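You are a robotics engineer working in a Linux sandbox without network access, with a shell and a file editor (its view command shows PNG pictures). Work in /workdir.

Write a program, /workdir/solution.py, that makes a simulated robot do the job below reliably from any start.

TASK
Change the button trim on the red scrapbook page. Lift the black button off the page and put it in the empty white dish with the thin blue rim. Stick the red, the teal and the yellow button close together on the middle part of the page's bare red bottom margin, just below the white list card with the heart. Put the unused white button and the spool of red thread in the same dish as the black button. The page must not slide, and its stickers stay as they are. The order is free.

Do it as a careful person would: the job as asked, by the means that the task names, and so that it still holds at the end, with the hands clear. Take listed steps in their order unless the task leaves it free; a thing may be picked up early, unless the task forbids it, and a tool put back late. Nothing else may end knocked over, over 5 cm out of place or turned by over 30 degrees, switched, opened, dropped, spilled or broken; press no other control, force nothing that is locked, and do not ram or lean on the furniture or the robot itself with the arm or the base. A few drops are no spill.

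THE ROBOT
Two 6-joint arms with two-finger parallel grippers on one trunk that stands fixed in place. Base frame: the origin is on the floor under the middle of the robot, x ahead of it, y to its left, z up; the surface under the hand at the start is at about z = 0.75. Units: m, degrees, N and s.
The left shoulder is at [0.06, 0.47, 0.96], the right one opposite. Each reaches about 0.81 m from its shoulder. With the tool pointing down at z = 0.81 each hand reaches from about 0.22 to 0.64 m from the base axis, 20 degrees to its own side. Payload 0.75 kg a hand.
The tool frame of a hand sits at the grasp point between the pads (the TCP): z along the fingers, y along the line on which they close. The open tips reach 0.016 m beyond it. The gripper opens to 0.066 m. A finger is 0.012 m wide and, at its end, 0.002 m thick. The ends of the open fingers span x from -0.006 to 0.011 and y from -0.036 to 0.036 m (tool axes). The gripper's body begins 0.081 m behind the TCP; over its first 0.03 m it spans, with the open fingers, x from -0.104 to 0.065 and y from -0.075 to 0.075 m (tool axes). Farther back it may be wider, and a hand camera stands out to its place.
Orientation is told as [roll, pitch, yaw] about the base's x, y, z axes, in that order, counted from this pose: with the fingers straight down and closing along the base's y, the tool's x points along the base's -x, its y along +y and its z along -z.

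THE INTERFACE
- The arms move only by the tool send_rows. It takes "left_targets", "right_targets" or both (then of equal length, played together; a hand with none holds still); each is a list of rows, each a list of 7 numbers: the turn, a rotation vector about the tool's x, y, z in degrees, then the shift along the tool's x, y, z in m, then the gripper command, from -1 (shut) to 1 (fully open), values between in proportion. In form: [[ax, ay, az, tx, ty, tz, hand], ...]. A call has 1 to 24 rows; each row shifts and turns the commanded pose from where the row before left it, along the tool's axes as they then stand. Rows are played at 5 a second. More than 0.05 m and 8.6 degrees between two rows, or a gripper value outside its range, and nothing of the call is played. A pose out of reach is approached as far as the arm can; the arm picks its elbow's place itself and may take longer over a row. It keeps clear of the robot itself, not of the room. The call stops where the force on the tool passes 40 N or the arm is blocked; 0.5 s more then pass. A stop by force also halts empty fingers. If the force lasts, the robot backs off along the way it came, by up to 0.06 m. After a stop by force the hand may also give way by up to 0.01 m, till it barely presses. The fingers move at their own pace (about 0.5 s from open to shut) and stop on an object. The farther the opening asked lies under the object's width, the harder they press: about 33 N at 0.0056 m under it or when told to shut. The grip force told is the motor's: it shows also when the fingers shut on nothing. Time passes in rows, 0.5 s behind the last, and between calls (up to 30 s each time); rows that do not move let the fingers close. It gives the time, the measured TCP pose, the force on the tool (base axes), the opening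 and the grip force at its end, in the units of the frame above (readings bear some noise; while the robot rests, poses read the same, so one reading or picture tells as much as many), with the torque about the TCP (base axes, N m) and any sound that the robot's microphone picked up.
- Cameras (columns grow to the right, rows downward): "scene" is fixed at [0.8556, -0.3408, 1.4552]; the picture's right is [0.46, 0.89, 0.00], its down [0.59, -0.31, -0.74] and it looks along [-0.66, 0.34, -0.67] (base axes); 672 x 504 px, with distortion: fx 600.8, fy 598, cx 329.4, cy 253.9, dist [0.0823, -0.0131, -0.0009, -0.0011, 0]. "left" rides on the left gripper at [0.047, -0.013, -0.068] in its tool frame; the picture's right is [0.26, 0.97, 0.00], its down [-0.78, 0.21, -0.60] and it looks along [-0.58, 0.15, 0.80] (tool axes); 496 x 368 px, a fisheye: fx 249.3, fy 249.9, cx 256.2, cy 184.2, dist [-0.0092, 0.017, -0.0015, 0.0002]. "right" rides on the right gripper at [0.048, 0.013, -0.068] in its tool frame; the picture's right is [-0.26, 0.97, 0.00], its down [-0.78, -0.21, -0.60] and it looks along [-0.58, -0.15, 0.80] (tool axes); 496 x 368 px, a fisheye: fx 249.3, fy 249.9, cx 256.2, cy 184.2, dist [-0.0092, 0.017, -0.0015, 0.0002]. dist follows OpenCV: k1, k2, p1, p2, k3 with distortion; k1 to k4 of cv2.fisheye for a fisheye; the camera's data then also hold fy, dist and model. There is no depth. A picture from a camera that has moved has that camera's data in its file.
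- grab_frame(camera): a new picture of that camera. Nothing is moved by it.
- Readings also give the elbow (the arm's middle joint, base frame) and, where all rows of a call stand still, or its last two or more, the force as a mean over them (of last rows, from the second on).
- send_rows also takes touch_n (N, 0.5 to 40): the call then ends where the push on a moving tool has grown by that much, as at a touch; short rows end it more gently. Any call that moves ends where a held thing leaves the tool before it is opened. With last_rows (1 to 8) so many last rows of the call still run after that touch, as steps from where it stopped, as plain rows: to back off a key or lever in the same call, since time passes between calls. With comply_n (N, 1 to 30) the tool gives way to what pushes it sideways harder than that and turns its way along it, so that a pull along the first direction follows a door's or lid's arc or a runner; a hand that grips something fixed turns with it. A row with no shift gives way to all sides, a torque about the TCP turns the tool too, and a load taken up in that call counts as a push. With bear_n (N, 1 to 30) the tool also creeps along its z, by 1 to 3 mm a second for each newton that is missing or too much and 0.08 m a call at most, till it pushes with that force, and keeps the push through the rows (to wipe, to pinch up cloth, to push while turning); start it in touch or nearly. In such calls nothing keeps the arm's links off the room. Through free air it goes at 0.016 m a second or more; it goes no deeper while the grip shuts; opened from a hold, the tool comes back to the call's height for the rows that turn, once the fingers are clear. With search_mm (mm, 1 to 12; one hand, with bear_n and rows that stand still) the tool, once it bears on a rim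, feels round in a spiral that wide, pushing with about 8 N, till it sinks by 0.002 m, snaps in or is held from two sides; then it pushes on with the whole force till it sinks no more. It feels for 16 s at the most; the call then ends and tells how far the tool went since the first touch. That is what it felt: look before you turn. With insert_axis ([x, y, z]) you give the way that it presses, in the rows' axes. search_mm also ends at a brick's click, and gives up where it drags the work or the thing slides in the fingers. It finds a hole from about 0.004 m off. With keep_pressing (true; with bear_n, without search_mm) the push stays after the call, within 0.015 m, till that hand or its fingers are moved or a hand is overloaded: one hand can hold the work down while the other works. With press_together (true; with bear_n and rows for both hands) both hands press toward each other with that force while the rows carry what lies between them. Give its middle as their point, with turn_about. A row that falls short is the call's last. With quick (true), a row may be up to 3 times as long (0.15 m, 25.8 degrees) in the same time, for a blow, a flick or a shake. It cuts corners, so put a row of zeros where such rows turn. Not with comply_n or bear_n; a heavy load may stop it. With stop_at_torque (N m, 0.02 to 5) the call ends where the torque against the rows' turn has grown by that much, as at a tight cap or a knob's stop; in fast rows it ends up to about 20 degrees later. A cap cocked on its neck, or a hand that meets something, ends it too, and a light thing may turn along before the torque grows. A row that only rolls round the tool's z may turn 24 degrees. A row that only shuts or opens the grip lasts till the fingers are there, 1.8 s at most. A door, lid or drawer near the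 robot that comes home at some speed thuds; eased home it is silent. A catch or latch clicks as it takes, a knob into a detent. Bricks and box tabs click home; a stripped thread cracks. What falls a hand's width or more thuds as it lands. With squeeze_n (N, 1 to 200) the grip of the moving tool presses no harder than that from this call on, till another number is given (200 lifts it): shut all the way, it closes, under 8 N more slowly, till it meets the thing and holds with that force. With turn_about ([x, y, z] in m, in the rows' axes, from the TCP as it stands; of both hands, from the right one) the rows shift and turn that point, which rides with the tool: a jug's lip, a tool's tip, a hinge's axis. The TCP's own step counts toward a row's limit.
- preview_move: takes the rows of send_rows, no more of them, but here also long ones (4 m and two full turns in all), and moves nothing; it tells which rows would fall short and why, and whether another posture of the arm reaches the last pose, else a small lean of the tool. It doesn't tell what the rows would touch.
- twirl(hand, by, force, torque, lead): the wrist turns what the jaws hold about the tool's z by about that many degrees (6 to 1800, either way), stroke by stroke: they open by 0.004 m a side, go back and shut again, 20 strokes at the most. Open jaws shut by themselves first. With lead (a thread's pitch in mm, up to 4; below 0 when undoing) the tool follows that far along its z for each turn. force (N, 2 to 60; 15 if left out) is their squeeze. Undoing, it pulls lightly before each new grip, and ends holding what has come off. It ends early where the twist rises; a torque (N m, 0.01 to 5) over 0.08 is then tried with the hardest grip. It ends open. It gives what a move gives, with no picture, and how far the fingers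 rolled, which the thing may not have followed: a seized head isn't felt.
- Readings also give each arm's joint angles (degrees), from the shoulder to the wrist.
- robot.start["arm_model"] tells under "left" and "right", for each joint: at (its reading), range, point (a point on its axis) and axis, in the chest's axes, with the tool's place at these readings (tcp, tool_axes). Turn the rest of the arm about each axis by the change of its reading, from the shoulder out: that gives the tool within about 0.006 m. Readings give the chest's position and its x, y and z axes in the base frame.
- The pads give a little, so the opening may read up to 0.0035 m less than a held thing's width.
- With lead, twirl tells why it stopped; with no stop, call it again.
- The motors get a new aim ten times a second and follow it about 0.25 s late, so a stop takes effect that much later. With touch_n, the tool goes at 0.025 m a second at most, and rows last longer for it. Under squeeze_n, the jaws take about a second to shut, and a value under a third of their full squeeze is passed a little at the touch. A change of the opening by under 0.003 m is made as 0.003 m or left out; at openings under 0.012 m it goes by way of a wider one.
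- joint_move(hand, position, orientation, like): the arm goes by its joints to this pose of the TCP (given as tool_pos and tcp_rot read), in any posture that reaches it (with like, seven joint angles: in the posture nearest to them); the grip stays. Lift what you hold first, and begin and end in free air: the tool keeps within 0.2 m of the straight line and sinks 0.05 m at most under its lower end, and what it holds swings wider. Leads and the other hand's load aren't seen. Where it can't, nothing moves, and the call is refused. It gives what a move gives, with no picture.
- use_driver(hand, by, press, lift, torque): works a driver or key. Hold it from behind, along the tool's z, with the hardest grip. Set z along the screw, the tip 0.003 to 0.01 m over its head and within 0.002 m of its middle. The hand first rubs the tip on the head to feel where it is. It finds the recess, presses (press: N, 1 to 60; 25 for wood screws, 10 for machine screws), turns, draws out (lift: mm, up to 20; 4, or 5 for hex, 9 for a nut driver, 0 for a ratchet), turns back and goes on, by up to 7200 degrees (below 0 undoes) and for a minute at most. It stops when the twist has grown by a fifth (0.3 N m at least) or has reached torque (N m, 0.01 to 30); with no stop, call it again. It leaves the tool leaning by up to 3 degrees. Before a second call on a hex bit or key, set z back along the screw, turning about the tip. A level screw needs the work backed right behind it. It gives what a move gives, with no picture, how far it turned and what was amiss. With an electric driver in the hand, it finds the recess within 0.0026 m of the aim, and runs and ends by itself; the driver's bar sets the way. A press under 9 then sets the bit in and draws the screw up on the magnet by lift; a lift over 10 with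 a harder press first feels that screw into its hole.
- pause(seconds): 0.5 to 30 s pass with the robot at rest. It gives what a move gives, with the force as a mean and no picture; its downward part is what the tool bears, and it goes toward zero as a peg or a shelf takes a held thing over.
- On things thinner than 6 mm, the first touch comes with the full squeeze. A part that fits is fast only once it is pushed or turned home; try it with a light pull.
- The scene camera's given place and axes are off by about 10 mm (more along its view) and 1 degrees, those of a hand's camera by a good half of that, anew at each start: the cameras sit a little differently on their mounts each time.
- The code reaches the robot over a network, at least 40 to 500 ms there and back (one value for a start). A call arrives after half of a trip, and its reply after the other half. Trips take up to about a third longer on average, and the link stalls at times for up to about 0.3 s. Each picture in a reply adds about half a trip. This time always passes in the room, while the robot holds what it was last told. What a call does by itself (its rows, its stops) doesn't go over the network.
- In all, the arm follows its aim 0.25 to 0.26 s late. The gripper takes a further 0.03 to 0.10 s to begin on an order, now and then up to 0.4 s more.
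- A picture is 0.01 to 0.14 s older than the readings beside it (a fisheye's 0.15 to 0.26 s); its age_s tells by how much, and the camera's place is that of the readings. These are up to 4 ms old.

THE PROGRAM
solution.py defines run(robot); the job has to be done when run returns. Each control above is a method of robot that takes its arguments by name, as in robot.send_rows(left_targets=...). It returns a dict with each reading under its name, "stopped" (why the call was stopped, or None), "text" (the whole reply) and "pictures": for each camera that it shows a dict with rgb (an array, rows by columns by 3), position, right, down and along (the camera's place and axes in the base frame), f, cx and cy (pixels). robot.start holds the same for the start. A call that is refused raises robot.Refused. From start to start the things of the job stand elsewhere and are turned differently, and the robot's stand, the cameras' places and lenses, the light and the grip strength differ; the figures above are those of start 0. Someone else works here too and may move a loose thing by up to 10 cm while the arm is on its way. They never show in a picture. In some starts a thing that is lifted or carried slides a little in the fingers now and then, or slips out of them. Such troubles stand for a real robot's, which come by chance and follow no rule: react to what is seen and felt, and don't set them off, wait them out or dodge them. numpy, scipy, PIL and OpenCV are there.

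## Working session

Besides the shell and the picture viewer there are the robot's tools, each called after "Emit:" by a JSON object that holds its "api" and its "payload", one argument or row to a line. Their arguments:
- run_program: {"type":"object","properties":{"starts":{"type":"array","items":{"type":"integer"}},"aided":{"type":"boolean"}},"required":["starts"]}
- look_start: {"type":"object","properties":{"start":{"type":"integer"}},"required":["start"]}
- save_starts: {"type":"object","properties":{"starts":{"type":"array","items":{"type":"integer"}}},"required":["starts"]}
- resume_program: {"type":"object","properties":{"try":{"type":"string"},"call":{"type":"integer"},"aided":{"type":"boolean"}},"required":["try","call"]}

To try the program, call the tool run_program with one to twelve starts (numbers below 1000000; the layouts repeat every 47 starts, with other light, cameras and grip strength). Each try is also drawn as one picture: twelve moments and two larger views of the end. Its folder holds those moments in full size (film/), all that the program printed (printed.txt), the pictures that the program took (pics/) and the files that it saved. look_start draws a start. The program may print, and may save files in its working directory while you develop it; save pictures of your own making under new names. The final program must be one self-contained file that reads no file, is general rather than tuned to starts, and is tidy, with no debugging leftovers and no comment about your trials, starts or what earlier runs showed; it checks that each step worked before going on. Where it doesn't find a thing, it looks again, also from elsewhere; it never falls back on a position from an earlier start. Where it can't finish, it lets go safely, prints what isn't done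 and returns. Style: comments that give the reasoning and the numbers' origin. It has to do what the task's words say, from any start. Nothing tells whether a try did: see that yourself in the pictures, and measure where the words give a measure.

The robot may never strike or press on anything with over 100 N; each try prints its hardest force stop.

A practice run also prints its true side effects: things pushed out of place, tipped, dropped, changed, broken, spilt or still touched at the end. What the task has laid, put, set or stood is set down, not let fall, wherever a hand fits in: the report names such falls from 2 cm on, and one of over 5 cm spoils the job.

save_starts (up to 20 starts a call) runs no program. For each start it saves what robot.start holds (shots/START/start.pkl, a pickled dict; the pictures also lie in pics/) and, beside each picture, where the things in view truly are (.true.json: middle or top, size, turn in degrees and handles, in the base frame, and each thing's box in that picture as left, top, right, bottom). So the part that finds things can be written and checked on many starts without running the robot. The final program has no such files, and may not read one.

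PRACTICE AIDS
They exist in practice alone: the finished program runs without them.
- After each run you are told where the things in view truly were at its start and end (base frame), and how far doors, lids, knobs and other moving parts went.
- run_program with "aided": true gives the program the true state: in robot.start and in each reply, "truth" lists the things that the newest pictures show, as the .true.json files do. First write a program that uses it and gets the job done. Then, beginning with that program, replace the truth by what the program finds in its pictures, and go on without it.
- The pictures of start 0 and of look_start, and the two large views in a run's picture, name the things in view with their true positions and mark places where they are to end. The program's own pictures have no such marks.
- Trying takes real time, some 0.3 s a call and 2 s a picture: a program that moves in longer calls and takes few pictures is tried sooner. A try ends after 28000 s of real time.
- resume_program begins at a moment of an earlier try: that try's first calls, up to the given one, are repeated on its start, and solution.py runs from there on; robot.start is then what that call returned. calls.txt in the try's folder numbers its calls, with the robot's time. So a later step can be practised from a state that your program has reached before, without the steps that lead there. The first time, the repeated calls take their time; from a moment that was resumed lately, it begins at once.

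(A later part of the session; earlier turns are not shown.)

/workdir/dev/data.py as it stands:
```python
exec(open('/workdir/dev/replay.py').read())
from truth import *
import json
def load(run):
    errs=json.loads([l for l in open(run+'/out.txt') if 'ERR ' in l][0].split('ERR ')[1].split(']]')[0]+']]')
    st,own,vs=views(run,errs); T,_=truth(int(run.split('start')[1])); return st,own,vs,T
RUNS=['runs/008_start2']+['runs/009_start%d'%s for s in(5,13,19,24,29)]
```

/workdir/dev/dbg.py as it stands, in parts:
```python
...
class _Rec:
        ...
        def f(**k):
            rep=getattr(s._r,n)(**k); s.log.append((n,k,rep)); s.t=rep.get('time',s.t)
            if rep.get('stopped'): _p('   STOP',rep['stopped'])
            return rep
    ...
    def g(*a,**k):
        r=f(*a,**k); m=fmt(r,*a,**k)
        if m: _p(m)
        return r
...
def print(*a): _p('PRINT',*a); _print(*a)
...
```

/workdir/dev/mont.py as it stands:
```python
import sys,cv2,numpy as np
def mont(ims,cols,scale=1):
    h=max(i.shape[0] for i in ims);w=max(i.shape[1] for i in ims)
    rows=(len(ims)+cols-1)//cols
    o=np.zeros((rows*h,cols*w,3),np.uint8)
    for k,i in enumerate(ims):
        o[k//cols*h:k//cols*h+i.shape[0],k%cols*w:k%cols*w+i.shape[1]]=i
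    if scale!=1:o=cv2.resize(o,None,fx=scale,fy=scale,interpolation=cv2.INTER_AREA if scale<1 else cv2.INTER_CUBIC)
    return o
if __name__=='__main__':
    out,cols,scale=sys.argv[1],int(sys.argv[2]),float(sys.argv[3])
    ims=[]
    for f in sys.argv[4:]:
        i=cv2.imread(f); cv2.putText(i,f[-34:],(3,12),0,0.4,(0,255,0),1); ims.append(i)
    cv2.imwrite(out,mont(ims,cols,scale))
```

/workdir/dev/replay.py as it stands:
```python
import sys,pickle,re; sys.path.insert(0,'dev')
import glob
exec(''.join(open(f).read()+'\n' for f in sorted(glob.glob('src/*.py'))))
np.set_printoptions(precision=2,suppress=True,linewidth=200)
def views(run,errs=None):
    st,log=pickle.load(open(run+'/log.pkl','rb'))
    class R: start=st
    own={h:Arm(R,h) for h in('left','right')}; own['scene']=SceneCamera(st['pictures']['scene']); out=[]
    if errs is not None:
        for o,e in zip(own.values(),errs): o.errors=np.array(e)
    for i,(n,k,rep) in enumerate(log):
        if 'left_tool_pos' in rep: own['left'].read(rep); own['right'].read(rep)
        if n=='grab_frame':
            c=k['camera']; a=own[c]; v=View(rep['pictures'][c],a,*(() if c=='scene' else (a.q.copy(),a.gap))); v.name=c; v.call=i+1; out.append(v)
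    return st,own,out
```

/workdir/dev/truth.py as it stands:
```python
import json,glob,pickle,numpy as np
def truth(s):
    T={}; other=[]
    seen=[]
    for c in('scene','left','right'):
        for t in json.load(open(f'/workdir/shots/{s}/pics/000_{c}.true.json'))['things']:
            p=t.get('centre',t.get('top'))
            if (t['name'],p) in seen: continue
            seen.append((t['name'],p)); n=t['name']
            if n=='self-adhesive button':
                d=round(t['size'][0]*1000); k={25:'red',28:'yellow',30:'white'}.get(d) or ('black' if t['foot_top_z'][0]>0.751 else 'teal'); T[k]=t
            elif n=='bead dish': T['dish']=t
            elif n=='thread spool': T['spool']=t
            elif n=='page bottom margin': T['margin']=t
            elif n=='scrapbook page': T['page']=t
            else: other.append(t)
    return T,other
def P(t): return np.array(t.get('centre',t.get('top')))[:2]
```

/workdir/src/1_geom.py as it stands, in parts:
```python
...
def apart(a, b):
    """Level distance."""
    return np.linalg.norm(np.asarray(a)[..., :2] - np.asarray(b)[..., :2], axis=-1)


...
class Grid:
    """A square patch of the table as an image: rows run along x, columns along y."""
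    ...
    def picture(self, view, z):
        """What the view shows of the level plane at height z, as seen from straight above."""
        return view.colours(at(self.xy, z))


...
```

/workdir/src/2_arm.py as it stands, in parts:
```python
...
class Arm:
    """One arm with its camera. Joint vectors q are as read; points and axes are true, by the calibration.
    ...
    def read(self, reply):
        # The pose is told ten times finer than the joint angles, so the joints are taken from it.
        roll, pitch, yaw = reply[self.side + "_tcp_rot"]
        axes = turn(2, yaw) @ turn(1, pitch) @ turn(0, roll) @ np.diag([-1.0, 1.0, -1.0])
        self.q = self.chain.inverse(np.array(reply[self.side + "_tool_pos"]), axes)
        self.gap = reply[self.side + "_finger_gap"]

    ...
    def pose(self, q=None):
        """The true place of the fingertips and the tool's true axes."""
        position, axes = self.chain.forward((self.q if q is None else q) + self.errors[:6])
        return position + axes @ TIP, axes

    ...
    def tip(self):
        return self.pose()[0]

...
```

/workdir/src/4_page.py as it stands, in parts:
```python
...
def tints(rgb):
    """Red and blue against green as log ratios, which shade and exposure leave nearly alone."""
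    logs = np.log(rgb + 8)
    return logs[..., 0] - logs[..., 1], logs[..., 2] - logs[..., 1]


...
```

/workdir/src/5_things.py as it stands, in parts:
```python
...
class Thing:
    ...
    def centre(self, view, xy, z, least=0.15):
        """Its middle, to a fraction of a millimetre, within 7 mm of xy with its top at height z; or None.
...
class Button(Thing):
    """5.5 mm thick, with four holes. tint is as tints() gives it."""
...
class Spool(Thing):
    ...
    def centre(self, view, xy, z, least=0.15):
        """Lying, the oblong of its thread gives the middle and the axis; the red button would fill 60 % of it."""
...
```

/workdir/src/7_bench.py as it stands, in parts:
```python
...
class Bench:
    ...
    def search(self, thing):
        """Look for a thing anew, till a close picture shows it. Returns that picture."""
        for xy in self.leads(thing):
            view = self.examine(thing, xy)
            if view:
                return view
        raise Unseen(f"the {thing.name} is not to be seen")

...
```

Emit:
{"api": "run_program", "payload": {
  "starts": [15,16,17,18,20,21,22,23]
}}

```text
start 15: the program ran to its end; ended at 538 s after 393 calls; force stops 0; side effects: none; picture: runs/023_start15/film.png
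truly, at the start (base frame, m): self-adhesive button middle [0.621, 0.075, 0.754], turned -70.0 degrees; bead dish middle [0.314, -0.033, 0.762], turned 153.0 degrees; self-adhesive button middle [0.243, 0.189, 0.753], turned 150.0 degrees; page bottom margin top [0.568, 0.054, 0.75], turned -95.0 degrees; self-adhesive button middle [0.329, 0.199, 0.753], turned -14.0 degrees; self-adhesive button middle [0.424, -0.062, 0.753], turned -10.0 degrees; self-adhesive button middle [0.382, -0.207, 0.753], turned -2.0 degrees; thread spool middle [0.283, -0.163, 0.771], turned 134.0 degrees
truly, at the end (base frame, m): self-adhesive button middle [0.331, -0.018, 0.76], turned -176.0 degrees; bead dish middle [0.314, -0.033, 0.762], turned 153.0 degrees; self-adhesive button middle [0.573, 0.081, 0.753], turned -168.0 degrees; page bottom margin top [0.568, 0.049, 0.75], turned -95.0 degrees; self-adhesive button middle [0.569, 0.022, 0.753], turned 40.0 degrees; self-adhesive button middle [0.57, 0.051, 0.753], turned -21.0 degrees; self-adhesive button middle [0.33, -0.045, 0.761], turned 28.0 degrees; thread spool middle [0.298, -0.022, 0.779], turned 149.0 degrees; black paper offcut middle [0.566, 0.386, 0.75], its own corners [[0.525, 0.392, 0.75], [0.558, 0.351, 0.75], [0.604, 0.375, 0.75], [0.576, 0.427, 0.75]], 100% lying open; starry paper card middle [0.588, 0.426, 0.751], its own corners [[0.567, 0.461, 0.751], [0.563, 0.386, 0.751], [0.61, 0.391, 0.752], [0.612, 0.466, 0.752]], 100% lying open; white tape roll middle [0.595, 0.418, 0.757], turned -90.0 degrees; seat ticket middle [0.592, 0.411, 0.752], its own corners [[0.58, 0.433, 0.752], [0.586, 0.386, 0.752], [0.602, 0.389, 0.752], [0.601, 0.436, 0.752]], 100% lying open; paper ticket middle [0.595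, 0.419, 0.752], its own corners [[0.576, 0.427, 0.752], [0.596, 0.397, 0.752], [0.614, 0.41, 0.753], [0.594, 0.44, 0.752]], 100% lying open; paper camera middle [0.593, 0.362, 0.752], its own corners [[0.575, 0.384, 0.752], [0.564, 0.358, 0.752], [0.611, 0.339, 0.752], [0.622, 0.365, 0.753]], 100% lying open; paper clock face middle [0.595, 0.366, 0.751], its own corners [[0.581, 0.379, 0.751], [0.581, 0.351, 0.751], [0.61, 0.352, 0.752], [0.61, 0.381, 0.752]], 100% lying open; paper pennant middle [0.596, 0.367, 0.752], its own corners [[0.583, 0.367, 0.752], [0.583, 0.365, 0.752], [0.614, 0.355, 0.753], [0.604, 0.381, 0.752]], 100% lying open
the yellow button has been moved
the white button is not where it seemed to be
The job is done.

start 16: the program ran to its end; ended at 414 s after 319 calls; force stops 0; side effects: none; picture: runs/023_start16/film.png
truly, at the start (base frame, m): self-adhesive button middle [0.571, 0.025, 0.754], turned -70.0 degrees; bead dish middle [0.344, -0.013, 0.762], turned -17.0 degrees; self-adhesive button middle [0.337, 0.233, 0.753], turned -156.0 degrees; page bottom margin top [0.518, 0.005, 0.75], turned -95.0 degrees; self-adhesive button middle [0.43, 0.161, 0.753], turned 7.0 degrees; self-adhesive button middle [0.357, -0.119, 0.753], turned -143.0 degrees; self-adhesive button middle [0.38, -0.199, 0.753], turned 174.0 degrees; thread spool middle [0.222, -0.174, 0.771], turned 133.0 degrees; film strip paper middle [0.543, 0.29, 0.75], its own corners [[0.516, 0.298, 0.75], [0.527, 0.266, 0.75], [0.57, 0.281, 0.75], [0.56, 0.314, 0.75]], 100% lying open; long piece of twine middle [0.628, -0.08, 0.755]; heart sticker middle [0.603, 0.0, 0.752], turned -90.0 degrees; ticket booth sticker middle [0.633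, -0.131, 0.756], turned -90.0 degrees; black paper offcut middle [0.516, 0.336, 0.75], its own corners [[0.475, 0.343, 0.75], [0.508, 0.301, 0.75], [0.554, 0.325, 0.75], [0.526, 0.377, 0.75]], 100% lying open; short piece of twine middle [0.591, 0.037, 0.753]; paper camera middle [0.543, 0.312, 0.752], its own corners [[0.525, 0.334, 0.752], [0.514, 0.308, 0.752], [0.561, 0.29, 0.752], [0.572, 0.315, 0.753]], 100% lying open; scrapbook page middle [0.646, -0.02, 0.752], turned -95.0 degrees
truly, at the end (base frame, m): self-adhesive button middle [0.361, 0.004, 0.76], turned -178.0 degrees; bead dish middle [0.344, -0.013, 0.762], turned -17.0 degrees; self-adhesive button middle [0.522, 0.035, 0.753], turned -137.0 degrees; page bottom margin top [0.518, 0.004, 0.75], turned -95.0 degrees; self-adhesive button middle [0.517, -0.023, 0.753], turned 39.0 degrees; self-adhesive button middle [0.52, 0.005, 0.753], turned -130.0 degrees; self-adhesive button middle [0.359, -0.026, 0.761], turned -159.0 degrees; thread spool middle [0.328, -0.007, 0.779], turned 120.0 degrees; card strip middle [0.53, -0.615, 0.75], turned -93.0 degrees
The job is done.

start 17: the program ran to its end; ended at 555 s after 316 calls; force stops 0; side effects: none; picture: runs/023_start17/film.png
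truly, at the start (base frame, m): self-adhesive button middle [0.571, 0.025, 0.754], turned -70.0 degrees; bead dish middle [0.293, -0.027, 0.762], turned 34.0 degrees; self-adhesive button middle [0.357, 0.196, 0.753], turned -75.0 degrees; page bottom margin top [0.518, 0.005, 0.75], turned -95.0 degrees; self-adhesive button middle [0.427, 0.223, 0.753], turned 143.0 degrees; self-adhesive button middle [0.418, -0.001, 0.753], turned -25.0 degrees; self-adhesive button middle [0.407, -0.103, 0.753], turned 176.0 degrees; thread spool middle [0.223, -0.168, 0.771], turned 46.0 degrees; ticket booth sticker middle [0.633, -0.131, 0.756], turned -90.0 degrees; long piece of twine middle [0.628, -0.08, 0.755]; scrapbook page middle [0.646, -0.02, 0.752], turned -95.0 degrees; heart sticker middle [0.603, 0.0, 0.752], turned -90.0 degrees; short piece of twine middle [0.591, 0.037, 0.753]; film strip paper middle [0.543, 0.29, 0.75], its own corners [[0.516, 0.298, 0.75], [0.527, 0.266, 0.75], [0.57, 0.281, 0.75], [0.56, 0.314, 0.75]], 100% lying open; black paper offcut middle [0.516, 0.336, 0.75], its own corners [[0.475, 0.343, 0.75], [0.508, 0.301, 0.75], [0.554, 0.325, 0.75], [0.526, 0.377, 0.75]], 100% lying open; paper camera middle [0.543, 0.312, 0.752], its own corners [[0.525, 0.334, 0.752], [0.514, 0.308, 0.752], [0.561, 0.29, 0.752], [0.572, 0.315, 0.753]], 100% lying open
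truly, at the end (base frame, m): self-adhesive button middle [0.31, -0.012, 0.76], turned 180.0 degrees; bead dish middle [0.293, -0.027, 0.762], turned 34.0 degrees; self-adhesive button middle [0.523, 0.038, 0.753], turned -54.0 degrees; page bottom margin top [0.518, 0.004, 0.75], turned -95.0 degrees; self-adhesive button middle [0.517, -0.022, 0.753], turned 174.0 degrees; self-adhesive button middle [0.519, 0.008, 0.753], turned -1.0 degrees; self-adhesive button middle [0.306, -0.041, 0.761], turned -157.0 degrees; thread spool middle [0.278, -0.014, 0.779], turned 24.0 degrees; card strip middle [0.53, -0.615, 0.75], turned -93.0 degrees
The job is done.

start 18: the program ran to its end; ended at 863 s after 491 calls; force stops 0; side effects: button teal tipped; picture: runs/023_start18/film.png
truly, at the start (base frame, m): self-adhesive button middle [0.571, 0.075, 0.754], turned -70.0 degrees; bead dish middle [0.352, 0.033, 0.762], turned 99.0 degrees; self-adhesive button middle [0.246, 0.098, 0.753], turned -5.0 degrees; page bottom margin top [0.518, 0.055, 0.75], turned -95.0 degrees; self-adhesive button middle [0.419, 0.259, 0.753], turned -82.0 degrees; self-adhesive button middle [0.373, -0.069, 0.753], turned 148.0 degrees; self-adhesive button middle [0.36, -0.195, 0.753], turned 7.0 degrees; thread spool middle [0.247, -0.034, 0.771], turned 64.0 degrees; ticket booth sticker middle [0.633, -0.081, 0.756], turned -90.0 degrees; long piece of twine middle [0.628, -0.03, 0.755]; scrapbook page middle [0.646, 0.03, 0.752], turned -95.0 degrees; heart sticker middle [0.603, 0.05, 0.752], turned -90.0 degrees; short piece of twine middle [0.591, 0.087, 0.753]; film strip paper middle [0.543, 0.34, 0.75], its own corners [[0.516, 0.348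, 0.75], [0.527, 0.316, 0.75], [0.57, 0.331, 0.75], [0.56, 0.364, 0.75]], 100% lying open; paper camera middle [0.543, 0.362, 0.752], its own corners [[0.525, 0.384, 0.752], [0.514, 0.358, 0.752], [0.561, 0.34, 0.752], [0.572, 0.365, 0.753]], 100% lying open; black paper offcut middle [0.516, 0.386, 0.75], its own corners [[0.475, 0.393, 0.75], [0.508, 0.351, 0.75], [0.554, 0.375, 0.75], [0.526, 0.427, 0.75]], 100% lying open
truly, at the end (base frame, m): self-adhesive button middle [0.371, 0.047, 0.76], turned 178.0 degrees; bead dish middle [0.352, 0.033, 0.762], turned 99.0 degrees; self-adhesive button middle [0.524, 0.087, 0.753], turned 31.0 degrees; page bottom margin top [0.518, 0.055, 0.75], turned -95.0 degrees; self-adhesive button middle [0.402, 0.237, 0.753], turned 156.0 degrees; self-adhesive button middle [0.519, 0.059, 0.753], turned 166.0 degrees; self-adhesive button middle [0.363, 0.017, 0.761], turned 26.0 degrees; thread spool middle [0.34, 0.042, 0.779], turned 50.0 degrees; paper word strip middle [0.51, 0.414, 0.751], its own corners [[0.508, 0.428, 0.751], [0.507, 0.4, 0.751], [0.512, 0.399, 0.751], [0.513, 0.428, 0.751]], 100% lying open; paper label middle [0.519, 0.408, 0.752], its own corners [[0.519, 0.422, 0.752], [0.514, 0.395, 0.752], [0.519, 0.393, 0.752], [0.524, 0.421, 0.752]], 100% lying open; black paper offcut middle [0.516, 0.386, 0.75], its own corners [[0.475, 0.393, 0.75], [0.508, 0.351, 0.75], [0.554, 0.375, 0.75], [0.526, 0.427, 0.75]], 100% lying open; small paper flag middle [0.524, 0.393, 0.752], its own corners [[0.52, 0.391, 0.752], [0.52, 0.389, 0.752], [0.528, 0.386, 0.752], [0.527, 0.407, 0.752]], 100% lying open; starry paper card middle [0.538, 0.426, 0.751], its own corners [[0.517, 0.461, 0.751], [0.512, 0.386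, 0.751], [0.56, 0.391, 0.752], [0.562, 0.466, 0.752]], 100% lying open; white tape roll middle [0.544, 0.418, 0.757], turned -90.0 degrees; seat ticket middle [0.542, 0.411, 0.752], its own corners [[0.53, 0.433, 0.752], [0.535, 0.386, 0.752], [0.552, 0.389, 0.752], [0.551, 0.436, 0.752]], 100% lying open; paper ticket middle [0.545, 0.419, 0.752], its own corners [[0.526, 0.427, 0.752], [0.545, 0.397, 0.752], [0.564, 0.41, 0.753], [0.544, 0.44, 0.752]], 100% lying open
the teal button is not held: the fingers are 0 mm apart
the teal button is not to be seen
the teal button is not to be seen
the teal button is not to be seen
Not done: teal button.

start 20: the program ran to its end; ended at 419 s after 316 calls; force stops 0; side effects: none; picture: runs/023_start20/film.png
truly, at the start (base frame, m): self-adhesive button middle [0.571, 0.125, 0.754], turned -70.0 degrees; bead dish middle [0.309, 0.084, 0.762], turned -36.0 degrees; self-adhesive button middle [0.314, 0.274, 0.753], turned 34.0 degrees; page bottom margin top [0.518, 0.104, 0.75], turned -95.0 degrees; self-adhesive button middle [0.357, 0.199, 0.753], turned 178.0 degrees; self-adhesive button middle [0.426, 0.058, 0.753], turned -5.0 degrees; self-adhesive button middle [0.335, -0.085, 0.753], turned 165.0 degrees; thread spool middle [0.25, -0.034, 0.771], turned 12.0 degrees; black paper offcut middle [0.516, 0.436, 0.75], its own corners [[0.475, 0.442, 0.75], [0.508, 0.401, 0.75], [0.554, 0.425, 0.75], [0.526, 0.477, 0.75]], 100% lying open; paper camera middle [0.543, 0.412, 0.752], its own corners [[0.525, 0.434, 0.752], [0.514, 0.408, 0.752], [0.561, 0.389, 0.752], [0.572, 0.415, 0.753]], 100% lying open; film strip paper middle [0.543, 0.39, 0.75], its own corners [[0.516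, 0.398, 0.75], [0.527, 0.366, 0.75], [0.57, 0.381, 0.75], [0.56, 0.413, 0.75]], 100% lying open; paper label middle [0.519, 0.458, 0.752], its own corners [[0.519, 0.472, 0.752], [0.514, 0.445, 0.752], [0.519, 0.443, 0.752], [0.524, 0.471, 0.752]], 100% lying open; paper word strip middle [0.51, 0.464, 0.751], its own corners [[0.508, 0.478, 0.751], [0.507, 0.45, 0.751], [0.512, 0.449, 0.751], [0.513, 0.478, 0.751]], 100% lying open; paper pennant middle [0.546, 0.417, 0.752], its own corners [[0.533, 0.417, 0.752], [0.533, 0.415, 0.752], [0.564, 0.405, 0.753], [0.554, 0.431, 0.752]], 100% lying open; white tape roll middle [0.545, 0.468, 0.757], turned -90.0 degrees; seat ticket middle [0.542, 0.461, 0.752], its own corners [[0.53, 0.483, 0.752], [0.536, 0.436, 0.752], [0.552, 0.439, 0.752], [0.551, 0.486, 0.752]], 100% lying open
truly, at the end (base frame, m): self-adhesive button middle [0.327, 0.097, 0.76], turned 178.0 degrees; bead dish middle [0.309, 0.084, 0.762], turned -36.0 degrees; self-adhesive button middle [0.522, 0.136, 0.753], turned 53.0 degrees; page bottom margin top [0.518, 0.104, 0.75], turned -95.0 degrees; self-adhesive button middle [0.517, 0.076, 0.753], turned -165.0 degrees; self-adhesive button middle [0.52, 0.105, 0.753], turned 8.0 degrees; self-adhesive button middle [0.322, 0.07, 0.761], turned 175.0 degrees; thread spool middle [0.297, 0.09, 0.779], turned -19.0 degrees; paper word strip middle [0.51, 0.464, 0.751], its own corners [[0.508, 0.478, 0.751], [0.507, 0.45, 0.751], [0.512, 0.449, 0.751], [0.513, 0.478, 0.751]], 100% lying open; black paper offcut middle [0.516, 0.436, 0.75], its own corners [[0.475, 0.442, 0.75], [0.508, 0.401, 0.75], [0.554, 0.425, 0.75], [0.526, 0.477, 0.75]], 100% lying open; paper label middle [0.519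, 0.458, 0.752], its own corners [[0.519, 0.472, 0.752], [0.514, 0.445, 0.752], [0.519, 0.443, 0.752], [0.524, 0.471, 0.752]], 100% lying open; paper camera middle [0.543, 0.412, 0.752], its own corners [[0.525, 0.434, 0.752], [0.514, 0.408, 0.752], [0.561, 0.389, 0.752], [0.572, 0.415, 0.753]], 100% lying open; white tape roll middle [0.545, 0.468, 0.757], turned -90.0 degrees; paper clock face middle [0.545, 0.416, 0.751], its own corners [[0.531, 0.429, 0.751], [0.531, 0.401, 0.751], [0.56, 0.402, 0.752], [0.56, 0.431, 0.752]], 100% lying open; starry paper card middle [0.538, 0.476, 0.751], its own corners [[0.517, 0.511, 0.751], [0.513, 0.436, 0.751], [0.56, 0.441, 0.752], [0.562, 0.516, 0.752]], 100% lying open; film strip paper middle [0.543, 0.39, 0.75], its own corners [[0.516, 0.398, 0.75], [0.527, 0.366, 0.75], [0.57, 0.381, 0.75], [0.56, 0.413, 0.75]], 100% lying open
truly, parts that move: punch lever turns from -14 (shut) to 0 (open) degrees: -14 at the start, -14 to -14 on the way, -14 at the end; punch ram slides from -1 (shut) to 14 (open) mm: 12.2 at the start, 12.2 to 12.2 on the way, 12.2 at the end
the spool is not where it seemed to be
The job is done.

start 21: the program ran to its end; ended at 420 s after 333 calls; force stops 0; side effects: none; picture: runs/023_start21/film.png
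truly, at the start (base frame, m): self-adhesive button middle [0.571, 0.075, 0.754], turned -70.0 degrees; bead dish middle [0.271, 0.024, 0.762], turned -106.0 degrees; self-adhesive button middle [0.347, 0.205, 0.753], turned -11.0 degrees; page bottom margin top [0.518, 0.055, 0.75], turned -95.0 degrees; self-adhesive button middle [0.428, 0.282, 0.753], turned 43.0 degrees; self-adhesive button middle [0.401, -0.006, 0.753], turned -24.0 degrees; self-adhesive button middle [0.381, -0.116, 0.753], turned -175.0 degrees; thread spool middle [0.408, -0.17, 0.771], turned 56.0 degrees; film strip paper middle [0.543, 0.34, 0.75], its own corners [[0.516, 0.348, 0.75], [0.527, 0.316, 0.75], [0.57, 0.331, 0.75], [0.56, 0.364, 0.75]], 100% lying open; black paper offcut middle [0.516, 0.386, 0.75], its own corners [[0.475, 0.393, 0.75], [0.508, 0.351, 0.75], [0.554, 0.375, 0.75], [0.526, 0.427, 0.75]], 100% lying open; paper camera middle [0.543, 0.362, 0.752], its own corners [[0.525, 0.384, 0.752], [0.514, 0.358, 0.752], [0.561, 0.34, 0.752], [0.572, 0.365, 0.753]], 100% lying open; paper pennant middle [0.546, 0.367, 0.752], its own corners [[0.533, 0.367, 0.752], [0.533, 0.365, 0.752], [0.563, 0.355, 0.753], [0.554, 0.381, 0.752]], 100% lying open; paper word strip middle [0.51, 0.414, 0.751], its own corners [[0.508, 0.428, 0.751], [0.507, 0.4, 0.751], [0.512, 0.399, 0.751], [0.513, 0.428, 0.751]], 100% lying open; paper label middle [0.519, 0.408, 0.752], its own corners [[0.519, 0.422, 0.752], [0.514, 0.395, 0.752], [0.519, 0.393, 0.752], [0.524, 0.421, 0.752]], 100% lying open; paper film frame middle [0.582, 0.356, 0.753], its own corners [[0.567, 0.362, 0.752], [0.571, 0.344, 0.752], [0.596, 0.351, 0.753], [0.592, 0.369, 0.753]], 100% lying open; seat ticket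 middle [0.542, 0.411, 0.752], its own corners [[0.53, 0.433, 0.752], [0.535, 0.386, 0.752], [0.552, 0.389, 0.752], [0.551, 0.436, 0.752]], 100% lying open
truly, at the end (base frame, m): self-adhesive button middle [0.289, 0.038, 0.76], turned 177.0 degrees; bead dish middle [0.271, 0.024, 0.762], turned -106.0 degrees; self-adhesive button middle [0.524, 0.085, 0.753], turned -11.0 degrees; page bottom margin top [0.519, 0.054, 0.75], turned -95.0 degrees; self-adhesive button middle [0.517, 0.029, 0.753], turned 55.0 degrees; self-adhesive button middle [0.521, 0.054, 0.753], turned -12.0 degrees; self-adhesive button middle [0.286, 0.012, 0.761], turned -172.0 degrees; thread spool middle [0.253, 0.032, 0.779], turned 82.0 degrees; paper word strip middle [0.51, 0.414, 0.751], its own corners [[0.508, 0.428, 0.751], [0.507, 0.4, 0.751], [0.512, 0.399, 0.751], [0.513, 0.428, 0.751]], 100% lying open; paper label middle [0.519, 0.408, 0.752], its own corners [[0.519, 0.422, 0.752], [0.514, 0.395, 0.752], [0.519, 0.393, 0.752], [0.524, 0.421, 0.752]], 100% lying open; black paper offcut middle [0.516, 0.386, 0.75], its own corners [[0.475, 0.393, 0.75], [0.508, 0.351, 0.75], [0.554, 0.375, 0.75], [0.526, 0.427, 0.75]], 100% lying open; starry paper card middle [0.538, 0.426, 0.751], its own corners [[0.517, 0.461, 0.751], [0.512, 0.386, 0.751], [0.56, 0.391, 0.752], [0.562, 0.466, 0.752]], 100% lying open; white tape roll middle [0.544, 0.418, 0.757], turned -90.0 degrees; seat ticket middle [0.542, 0.411, 0.752], its own corners [[0.53, 0.433, 0.752], [0.535, 0.386, 0.752], [0.552, 0.389, 0.752], [0.551, 0.436, 0.752]], 100% lying open; paper ticket middle [0.545, 0.419, 0.752], its own corners [[0.526, 0.427, 0.752], [0.545, 0.397, 0.752], [0.564, 0.41, 0.753], [0.544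, 0.44, 0.752]], 100% lying open; paper camera middle [0.543, 0.362, 0.752], its own corners [[0.525, 0.384, 0.752], [0.514, 0.358, 0.752], [0.561, 0.34, 0.752], [0.572, 0.365, 0.753]], 100% lying open
The job is done.

start 22: the program ran to its end; ended at 402 s after 299 calls; force stops 0; side effects: none; picture: runs/023_start22/film.png
truly, at the start (base frame, m): self-adhesive button middle [0.621, 0.075, 0.754], turned -70.0 degrees; bead dish middle [0.44, 0.048, 0.762], turned -1.0 degrees; self-adhesive button middle [0.31, 0.199, 0.753], turned -67.0 degrees; page bottom margin top [0.568, 0.054, 0.75], turned -95.0 degrees; self-adhesive button middle [0.402, 0.143, 0.753], turned -23.0 degrees; self-adhesive button middle [0.382, -0.053, 0.753], turned 29.0 degrees; self-adhesive button middle [0.455, -0.189, 0.753], turned -65.0 degrees; thread spool middle [0.315, -0.127, 0.771], turned 23.0 degrees; ticket booth sticker middle [0.683, -0.081, 0.756], turned -90.0 degrees; short piece of twine middle [0.641, 0.087, 0.753]; long piece of twine middle [0.678, -0.031, 0.755]; heart sticker middle [0.653, 0.05, 0.752], turned -90.0 degrees; scrapbook page middle [0.696, 0.03, 0.752], turned -95.0 degrees; film strip paper middle [0.593, 0.339, 0.75], its own corners [[0.566, 0.348, 0.75], [0.577, 0.316, 0.75], [0.62, 0.331, 0.75], [0.61, 0.363, 0.75]], 100% lying open; black paper offcut middle [0.566, 0.386, 0.75], its own corners [[0.525, 0.392, 0.75], [0.558, 0.351, 0.75], [0.604, 0.375, 0.75], [0.576, 0.427, 0.75]], 100% lying open
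truly, at the end (base frame, m): self-adhesive button middle [0.455, 0.065, 0.76], turned -179.0 degrees; bead dish middle [0.44, 0.048, 0.762], turned -1.0 degrees; self-adhesive button middle [0.571, 0.086, 0.753], turned -45.0 degrees; page bottom margin top [0.567, 0.054, 0.75], turned -95.0 degrees; self-adhesive button middle [0.566, 0.028, 0.753], turned 15.0 degrees; self-adhesive button middle [0.567, 0.056, 0.753], turned 64.0 degrees; self-adhesive button middle [0.454, 0.035, 0.761], turned -72.0 degrees; thread spool middle [0.429, 0.053, 0.779], turned 1.0 degrees; paper word strip middle [0.56, 0.414, 0.751], its own corners [[0.558, 0.428, 0.751], [0.557, 0.4, 0.751], [0.562, 0.399, 0.751], [0.563, 0.428, 0.751]], 100% lying open; black paper offcut middle [0.566, 0.386, 0.75], its own corners [[0.525, 0.392, 0.75], [0.558, 0.351, 0.75], [0.604, 0.375, 0.75], [0.576, 0.427, 0.75]], 100% lying open; paper label middle [0.569, 0.408, 0.752], its own corners [[0.569, 0.422, 0.752], [0.564, 0.395, 0.752], [0.569, 0.393, 0.752], [0.574, 0.421, 0.752]], 100% lying open; starry paper card middle [0.588, 0.426, 0.751], its own corners [[0.567, 0.461, 0.751], [0.563, 0.386, 0.751], [0.61, 0.391, 0.752], [0.612, 0.466, 0.752]], 100% lying open; white tape roll middle [0.595, 0.418, 0.757], turned -90.0 degrees; seat ticket middle [0.592, 0.411, 0.752], its own corners [[0.58, 0.433, 0.752], [0.586, 0.386, 0.752], [0.602, 0.389, 0.752], [0.601, 0.436, 0.752]], 100% lying open; paper ticket middle [0.595, 0.419, 0.752], its own corners [[0.576, 0.427, 0.752], [0.596, 0.397, 0.752], [0.614, 0.41, 0.753], [0.594, 0.44, 0.752]], 100% lying open; paper camera middle [0.593, 0.362, 0.752], its own corners [[0.575, 0.384, 0.752], [0.564, 0.358, 0.752], [0.611, 0.339, 0.752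], [0.622, 0.365, 0.753]], 100% lying open
The job is done.

start 23: the program ran to its end; ended at 630 s after 477 calls; force stops 0; side effects: none; picture: runs/023_start23/film.png
truly, at the start (base frame, m): self-adhesive button middle [0.571, 0.025, 0.754], turned -70.0 degrees; bead dish middle [0.297, 0.004, 0.762], turned -93.0 degrees; self-adhesive button middle [0.264, 0.196, 0.753], turned 44.0 degrees; page bottom margin top [0.518, 0.005, 0.75], turned -95.0 degrees; self-adhesive button middle [0.311, 0.163, 0.753], turned -88.0 degrees; self-adhesive button middle [0.411, -0.108, 0.753], turned -2.0 degrees; self-adhesive button middle [0.365, -0.164, 0.753], turned -66.0 degrees; thread spool middle [0.279, -0.261, 0.771], turned -93.0 degrees; short piece of twine middle [0.591, 0.037, 0.753]; film strip paper middle [0.543, 0.29, 0.75], its own corners [[0.516, 0.298, 0.75], [0.527, 0.266, 0.75], [0.57, 0.281, 0.75], [0.56, 0.314, 0.75]], 100% lying open; paper camera middle [0.543, 0.312, 0.752], its own corners [[0.525, 0.334, 0.752], [0.514, 0.308, 0.752], [0.561, 0.29, 0.752], [0.572, 0.315, 0.753]], 100% lying open; heart sticker middle [0.603, 0.0, 0.752], turned -90.0 degrees; black paper offcut middle [0.516, 0.336, 0.75], its own corners [[0.475, 0.343, 0.75], [0.508, 0.301, 0.75], [0.554, 0.325, 0.75], [0.526, 0.377, 0.75]], 100% lying open; paper pennant middle [0.546, 0.317, 0.752], its own corners [[0.533, 0.317, 0.752], [0.533, 0.315, 0.752], [0.563, 0.305, 0.753], [0.554, 0.331, 0.752]], 100% lying open; paper label middle [0.519, 0.358, 0.752], its own corners [[0.519, 0.372, 0.752], [0.514, 0.345, 0.752], [0.519, 0.343, 0.752], [0.524, 0.371, 0.752]], 100% lying open; paper word strip middle [0.51, 0.364, 0.751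], its own corners [[0.508, 0.378, 0.751], [0.507, 0.35, 0.751], [0.512, 0.349, 0.751], [0.513, 0.378, 0.751]], 100% lying open
truly, at the end (base frame, m): self-adhesive button middle [0.313, 0.02, 0.76], turned -176.0 degrees; bead dish middle [0.297, 0.004, 0.762], turned -93.0 degrees; self-adhesive button middle [0.517, 0.033, 0.753], turned 83.0 degrees; page bottom margin top [0.515, 0.002, 0.75], turned -95.0 degrees; self-adhesive button middle [0.515, -0.026, 0.753], turned -93.0 degrees; self-adhesive button middle [0.517, 0.005, 0.753], turned 21.0 degrees; self-adhesive button middle [0.311, -0.01, 0.761], turned -47.0 degrees; thread spool middle [0.28, 0.008, 0.779], turned -82.0 degrees; paper word strip middle [0.51, 0.364, 0.751], its own corners [[0.508, 0.378, 0.751], [0.507, 0.35, 0.751], [0.512, 0.349, 0.751], [0.513, 0.378, 0.751]], 100% lying open; paper label middle [0.519, 0.358, 0.752], its own corners [[0.519, 0.372, 0.752], [0.514, 0.345, 0.752], [0.519, 0.343, 0.752], [0.524, 0.371, 0.752]], 100% lying open; black paper offcut middle [0.516, 0.336, 0.75], its own corners [[0.475, 0.343, 0.75], [0.508, 0.301, 0.75], [0.554, 0.325, 0.75], [0.526, 0.377, 0.75]], 100% lying open; starry paper card middle [0.538, 0.376, 0.751], its own corners [[0.517, 0.411, 0.751], [0.512, 0.336, 0.751], [0.56, 0.341, 0.752], [0.562, 0.416, 0.752]], 100% lying open; white tape roll middle [0.544, 0.368, 0.757], turned -90.0 degrees; seat ticket middle [0.542, 0.361, 0.752], its own corners [[0.53, 0.383, 0.752], [0.535, 0.336, 0.752], [0.552, 0.339, 0.752], [0.551, 0.386, 0.752]], 100% lying open; paper ticket middle [0.545, 0.369, 0.752], its own corners [[0.526, 0.377, 0.752], [0.545, 0.347, 0.752], [0.564, 0.36, 0.753], [0.544, 0.39, 0.752]], 100% lying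 open; paper camera middle [0.543, 0.312, 0.752], its own corners [[0.525, 0.334, 0.752], [0.514, 0.308, 0.752], [0.561, 0.29, 0.752], [0.572, 0.315, 0.753]], 100% lying open
the yellow button is not where it seemed to be
The job is done.
```

```bash
cd /workdir; (python3 dev/black.py runs/023_start{15,16,17,18} > /tmp/a.txt & python3 dev/black.py runs/023_start{20,21,22,23} > /tmp/b.txt; wait; cat /tmp/a.txt /tmp/b.txt); for s in 15 23; do echo == $s; cut -c1-150 runs/023_start$s/slide.txt; done; grep -B6 -A6 "PRINT the teal button is not held" runs/023_start18/out.txt | cut -c1-120;  grep -B4 -A8 "PRINT the spool" runs/023_start20/out.txt | cut -c1-120; grep -B4 -A8 "PRINT the yellow" runs/023_start23/out.txt | cut -c1-120
```

```text
023_start15   left el37 z-card 2.1 press -0.4 rel 2.5 up 0.0 gap 22 slide grip 4.1 rise 0.0
023_start16   left el40 z-card 1.7 press -0.8 rel 2.4 up 0.2 gap 22 slide grip 0.0 rise 0.0
023_start17   left el41 z-card 2.8 press -0.8 rel 3.5 up 0.1 gap 22 slide grip 0.0 rise 0.0
023_start18   left el52 z-card 1.8 press -1.5 rel 3.3 up -0.2 gap 22 slide grip 0.0 rise 0.0
023_start20   left el61 z-card 2.0 press -0.5 rel 2.5 up -0.2 gap 22 slide grip 0.0 rise 0.0
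023_start21   left el49 z-card 3.2 press 0.1 rel 3.1 up -0.2 gap 22 slide grip 0.0 rise 0.0
023_start22   left el39 z-card 1.8 press -0.8 rel 2.6 up -0.6 gap 22 slide grip 0.0 rise 0.0
023_start23   left el43 z-card 2.5 press -0.1 rel 2.6 up 1.9 gap 22 slide grip 0.0 rise 0.0
== 15
 121 press<stick<deliver    tip d[ -0.4   2.1 -12.5] z755.3 lag [ 0.18 -1.49  0.06] page d[ 0.36 -0.64  0.04] n400 total [ 0.36 -0.64  0.04]
 160 press<stick<deliver    tip d[ -3.1   1.1 -12.5] z755.4 lag [ 0.26 -1.93 -0.15] page d[ 0.37 -0.37  0.  ] n400 total [ 0.61 -0.98  0.05]
 161 follow<rise<stick      tip d[ 2.3 -1.6  9.5] z764.9 lag [ 0.3   2.27 -0.06] page d[ 0.12 -0.14  0.01] n400 total [ 0.72 -1.12  0.05]
 216 sink<take<move         tip d[-0.1  0.2 -0.2] z753.7 lag [ 0.29 -0.53 -0.84] page d[-0.16  0.18  0.  ] n400 total [ 0.51 -1.03  0.06]
 218 grip<take<move         tip d[ 0.4  0.3 -0. ] z753.7 lag [ 0.27 -0.46 -0.68] page d[-0.11 -4.09  0.48] n400 total [ 0.41 -5.12  0.54]
total [ 0.39 -5.16  0.55]
== 23
  90 grip<take<move         tip d[-0.5 -0.4  0. ] z753.4 lag [0.04 0.03 0.1 ] page d[-2.92 -1.27  0.66] n400 total [-2.99 -1.14  0.65]
 116 press<stick<deliver    tip d[-1.  -1.5 -8.4] z755.3 lag [-0.2  -1.43  0.36] page d[ 0.4   0.27 -0.03] n340 total [-2.59 -0.86  0.61]
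 117 follow<rise<stick      tip d[ 0.2 -0.6  0.6] z755.9 lag [-0.14  1.42  0.26] page d[ 0.21 -0.42  0.  ] n388 total [-2.38 -1.27  0.61]
 118 rise<stick<deliver     tip d[ 0.2 -0.6  0.2] z756.1 lag [-0.15  1.97  0.21] page d[-0.05 -0.53  0.04] n332 total [-2.43 -1.81  0.66]
 119 rise<stick<deliver     tip d[-1.  -1.   0.5] z756.5 lag [-0.13  2.46  0.23] page d[-0.43 -0.57  0.1 ] n337 total [-2.87 -2.38  0.75]
 159 press<stick<deliver    tip d[ -3.4   1.2 -11.1] z755.7 lag [ 0.   -1.73  0.  ] page d[-0.28 -0.47  0.05] n387 total [-3.15 -2.86  0.8 ]
 160 follow<rise<stick      tip d[ 2.4 -2.4 12.3] z767.9 lag [0.09 1.98 0.01] page d[-0.03  0.15 -0.02] n400 total [-3.18 -2.71  0.79]
 203 press<stick<deliver    tip d[-0.8 -0.2 -8.4] z755.3 lag [ 0.12 -1.71  0.23] page d[ 0.38  0.46 -0.03] n330 total [-2.8  -2.26  0.77]
 204 follow<rise<stick      tip d[0.5 1.6 8.3] z763.6 lag [-0.01  2.05  0.  ] page d[-0.25  0.15  0.02] n354 total [-3.04 -2.11  0.79]
total [-3.08 -2.13  0.79]
 106   228   aim miss 0.5 h 15.3 q [-15.  53. 108. -63.  31. -64.]
 108   232   sink 0.2 tip [418.  257.8 752.7]
 109   232   centre teal button d[-0.1 -0.1] 0.80
 110   234   grip 0.0 -> 21.5 tip [417.7 257.6 752.7]
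 112   237 TOOK teal button hold [-2.   0.   1.9]
 113   240    STOP stopped in row 5 (left hand): the held thing left the tool; the commanded pose is now the measured on
 113   240 PRINT the teal button is not held: the fingers are 0 mm apart
 117   246   locate teal button [404.5 233.9] 0.26 n1
 117   246   centre teal button dNone 0.00
 119   250   locate teal button [404.5 235.9] 0.16 n1
 119   250   centre teal button dNone 0.00
 121   254   locate teal button [402.5 231.9] 0.32 n1
 121   254   centre teal button dNone 0.00
 215   358   locate dish [314.  86.] 0.93 n1
 215   358   locate spool [ 226. -102.] 0.37 n1
 215   358   locate spool [ 226. -102.] 0.37 n1
 215   358   centre spool dNone 0.00
 215   358 PRINT the spool is not where it seemed to be
 217   360   locate spool [222. -84.] 0.95 n1
 217   360   centre spool d[ 0.  -2.2] 0.90
 217   360 PLAN spool right tilt 32 relay None
 219   362   locate dish [239. -15.] 0.16 n1
 219   362   locate spool [222.  -84.2] 0.95 n1
 219   362   locate spool [222.  -84.2] 0.95 n1
 219   362   centre spool d[ 0. -2.] 0.94
 221   365   centre spool d[0.4 0.2] 0.94
  58   127 PUT yellow button at [513.7   4.3] uv [ -13.2 -128.9] dish [221.7   0.3]
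  61   139   locate dish [399. -65.] 0.01 n1
  61   139   locate yellow button [509.7  60.3] 0.00 n1
  61   139   centre yellow button dNone 0.48
  61   139 PRINT the yellow button is not where it seemed to be
  67   148   locate yellow button [523.7  64.3] 0.71 n1
  67   148   centre yellow button d[0.8 1.6] 0.89
  67   148 PLAN yellow button left tilt 32 relay None
  69   151   locate dish [409.  35.] 0.03 n1
  69   151   locate yellow button [524.5  65.9] 0.71 n1
  69   151   centre yellow button d[0.2 0.2] 0.90
  71   153   centre yellow button d[0. 0.] 0.87
  73   156   aim miss 0.7 h 12.7 q [ -33.   28.   59.  -36.   36. -111.]
```

```bash
cd /workdir && cat > dev/sinks.py <<'EOF'
exec(open('dev/replay.py').read())
import json
rows=[]
for run in sys.argv[1:]:
    txt=open(run+'/out.txt').read().split('\n')
    errs=json.loads([l for l in txt if 'ERR ' in l][0].split('ERR ')[1].split(']]')[0]+']]')
    st,log=pickle.load(open(run+'/log.pkl','rb'))
    class R: start=st
    A={h:Arm(R,h) for h in('left','right')}
    for a,e in zip(A.values(),errs): a.errors=np.array(e)
    Z=[]
    for n,k,rep in log:
        if n!='send_rows': Z.append(None); continue
        h='left' if 'left_targets' in k else 'right'; a=A[h]; M=a.pose()[1]; a.read(rep); Z.append((a.tip[2],sum((M@r[3:6])[2] for r in np.array(k[h+'_targets'])),a.q[2],len(k[h+'_targets'])))
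    for l0,l in zip(txt,txt[1:]):
        m=re.search(r'^ *(\d+).*sink (\S+) tip',l)
        if m and 'aim' in l0:
            c0,c=int(l0.split()[0]),int(m.group(1)); goal=Z[c-1][0]-float(m.group(2))/1e3; h0=float(re.search(r' h (\S+)',l0).group(1))
            rows.append((Z[c-1][2],h0,[((z[0]-goal)*1e3,z[1]*1e3) for z in Z[c0:c]]))
pickle.dump(rows,open('/tmp/sinks.pkl','wb'))
for lo,hi in((25,45),(45,65),(65,95),(95,150)):
    R_=[r for r in rows if lo<=r[0]<hi]; first=np.array([r[2][0][0] for r in R_]); last=np.array([r[2][-1][0] for r in R_]); n=np.array([len(r[2])-1 for r in R_])
    print(lo,hi,len(R_),'first',np.percentile(first,[5,25,50,75,95]),'last',np.percentile(last,[5,25,50,75,95]),'n',n.mean().round(1),'ease',np.percentile([r[2][-1][0]-r[2][-2][0] for r in R_],[5,50,95]))
for r in [r for r in rows if r[0]<48][:28]: print('el%d h%.1f'%r[:2],' '.join('%.1f(%.1f)'%x for x in r[2]))
EOF
python3 dev/sinks.py runs/023_* runs/022_*
```

```text
25 45 20 first [-0.73  1.61  2.92  4.    5.75] last [-2.61 -1.2  -1.    0.    0.52] n 2.6 ease [-1.18 -0.26  1.21]
45 65 61 first [-0.48  1.07  2.63  3.48  5.98] last [-2.1 -1.6 -0.7 -0.1  0.6] n 2.6 ease [-1.05 -0.3   0.21]
65 95 57 first [-0.33  0.91  1.5   2.63  3.77] last [-1.96 -0.9  -0.3   0.    0.7 ] n 2.7 ease [-0.7  -0.1   0.42]
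95 150 55 first [-0.22  0.84  1.87  3.72 13.71] last [-1.1  -0.6  -0.1   0.1   0.63] n 2.4 ease [-0.42 -0.09  0.43]
el46 h6.2 5.2(-5.1) -0.1(-4.1) 0.0(7.3)
el44 h6.5 4.7(-5.4) -0.5(-3.7) -1.1(7.7)
el37 h12.7 1.7(-11.6) 1.1(-1.0) 1.0(-1.0) 0.8(-1.0) -0.9(-1.0) -1.1(7.9)
el46 h10.3 0.7(-9.2) -0.7(-1.0) -1.3(7.7)
el40 h9.4 1.3(-8.3) -1.0(-1.0) -1.1(7.7)
el46 h6.0 3.2(-4.9) 0.4(-2.2) 0.4(7.7)
el40 h6.1 2.5(-5.0) 0.9(-1.5) 0.5(-1.0) 0.0(7.7)
el44 h4.7 2.2(-3.7) 1.9(-1.2) 1.5(-1.0) 1.2(-1.0) 0.4(-1.0) -0.1(7.4)
el43 h9.3 -0.7(-8.2) -0.3(7.7)
el38 h14.4 -0.5(-13.2) -1.0(7.8)
el39 h9.7 3.3(-8.5) -0.9(-2.2) 0.5(7.8)
el41 h8.4 3.2(-7.4) -0.5(-2.2) -1.5(7.7)
el43 h10.5 4.1(-9.4) 0.7(-3.1) 0.3(-1.0) -0.8(7.7)
el41 h15.4 -1.6(-14.3) -1.0(7.7)
el42 h4.5 4.9(-3.5) 0.9(-4.0) 0.1(-1.0) 0.1(7.8)
el35 h7.9 4.0(-6.9) 0.3(-2.9) 0.0(7.8)
el36 h13.2 3.0(-12.0) 1.9(-2.0) 0.5(-1.0) -1.9(7.8)
el38 h7.0 3.2(-5.9) 2.7(-2.2) 2.3(-1.7) -2.6(-1.3) -2.7(7.8)
el35 h20.5 21.0(-19.2) 9.0(-19.7) -0.3(-7.9) 0.9(7.7)
el37 h4.7 4.8(-3.7) -2.3(-3.7) -2.2(7.8)
el44 h12.9 1.1(-11.8) 1.0(-1.0) 0.5(-1.0) 0.5(7.3)
el39 h8.5 2.9(-7.4) 0.9(-1.8) -1.5(-1.0) -2.6(8.0)
el47 h9.8 2.9(-8.7) -0.5(-1.9) -0.8(7.6)
el41 h8.2 1.7(-7.1) 1.3(-1.0) 0.1(-1.0) -1.0(7.7)
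el46 h15.0 1.5(-13.8) 0.9(-1.0) 0.8(-1.0) 0.8(-1.0) 0.8(-1.0) 0.8(-1.0) 0.8(7.3)
```

```bash
cd /workdir && cat > dev/t6.py <<'EOF'
exec(open('dev/data.py').read())
from mont import mont
ims=[]
for run,calls,xy in(('runs/018_start4',(88,90,92,94),(358,202)),('runs/023_start18',(117,119,121),(404,235))):
  st,own,vs,T=load(run); t=Button('t',0.023,(-0.49,0.05))
  for c in calls:
    v=[v for v in vs if v.call==c][0]; p=t.centre(v,np.array(xy)/1e3,0.7555,-1); g=Grid(p,0.02,0.0002); rgb,ok=g.picture(v,0.7555); ims.append(np.uint8(rgb[...,::-1]))
    r=apart(g.xy,p)*1e3; red,blue=tints(rgb); light=np.log((rgb.max(-1)+8)/np.percentile(v.rgb.max(-1),90))
    if c in(88,94,117,121):
        print(c,p*1e3,'holes %.2f'%t.last)
        for im in(red,blue,light): print('   ',np.array([im[abs(r-k)<0.5].mean() for k in range(1,17)]))
cv2.imwrite('pics/show.png',mont(ims,7))
EOF
python3 dev/t6.py
```

```text
88 [363.7 204.5] holes 0.60
    [-0.53 -0.54 -0.58 -0.58 -0.49 -0.3  -0.1  -0.    0.02 -0.01 -0.04 -0.03 -0.01 -0.01 -0.01 -0.01]
    [ 0.04  0.04  0.03  0.03  0.02 -0.02 -0.07 -0.1  -0.11 -0.09 -0.05 -0.02 -0.01 -0.01 -0.01 -0.01]
    [-0.4  -0.46 -0.61 -0.68 -0.63 -0.53 -0.34 -0.2  -0.16 -0.22 -0.27 -0.23 -0.19 -0.16 -0.13 -0.11]
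94 [363.7 203.7] holes 0.47
    [-0.54 -0.52 -0.56 -0.59 -0.49 -0.31 -0.08  0.02  0.03 -0.01 -0.04 -0.03 -0.01 -0.01 -0.   -0.  ]
    [ 0.03  0.04  0.03  0.02  0.01 -0.03 -0.08 -0.12 -0.12 -0.1  -0.05 -0.02 -0.01 -0.02 -0.01 -0.01]
    [-0.5  -0.57 -0.77 -0.88 -0.82 -0.73 -0.5  -0.31 -0.27 -0.34 -0.37 -0.3  -0.25 -0.22 -0.18 -0.14]
117 [402.3 235.5] holes 0.65
    [-0.53 -0.52 -0.62 -0.65 -0.48 -0.32 -0.12 -0.01  0.   -0.04 -0.1  -0.06 -0.03 -0.02 -0.02 -0.02]
    [ 0.07  0.07  0.08  0.07  0.05  0.02 -0.03 -0.06 -0.07 -0.04 -0.01  0.01  0.02  0.02  0.02  0.02]
    [-0.35 -0.41 -0.63 -0.68 -0.54 -0.46 -0.34 -0.22 -0.18 -0.23 -0.31 -0.24 -0.18 -0.15 -0.12 -0.09]
121 [401.5 234.7] holes 0.76
    [-0.56 -0.56 -0.64 -0.62 -0.46 -0.3  -0.14 -0.04 -0.01 -0.05 -0.09 -0.07 -0.04 -0.02 -0.02 -0.02]
    [ 0.07  0.06  0.07  0.07  0.04  0.01 -0.03 -0.06 -0.06 -0.04 -0.01  0.01  0.02  0.02  0.02  0.02]
    [-0.39 -0.42 -0.55 -0.57 -0.47 -0.4  -0.35 -0.29 -0.26 -0.29 -0.34 -0.26 -0.15 -0.12 -0.1  -0.08]
```

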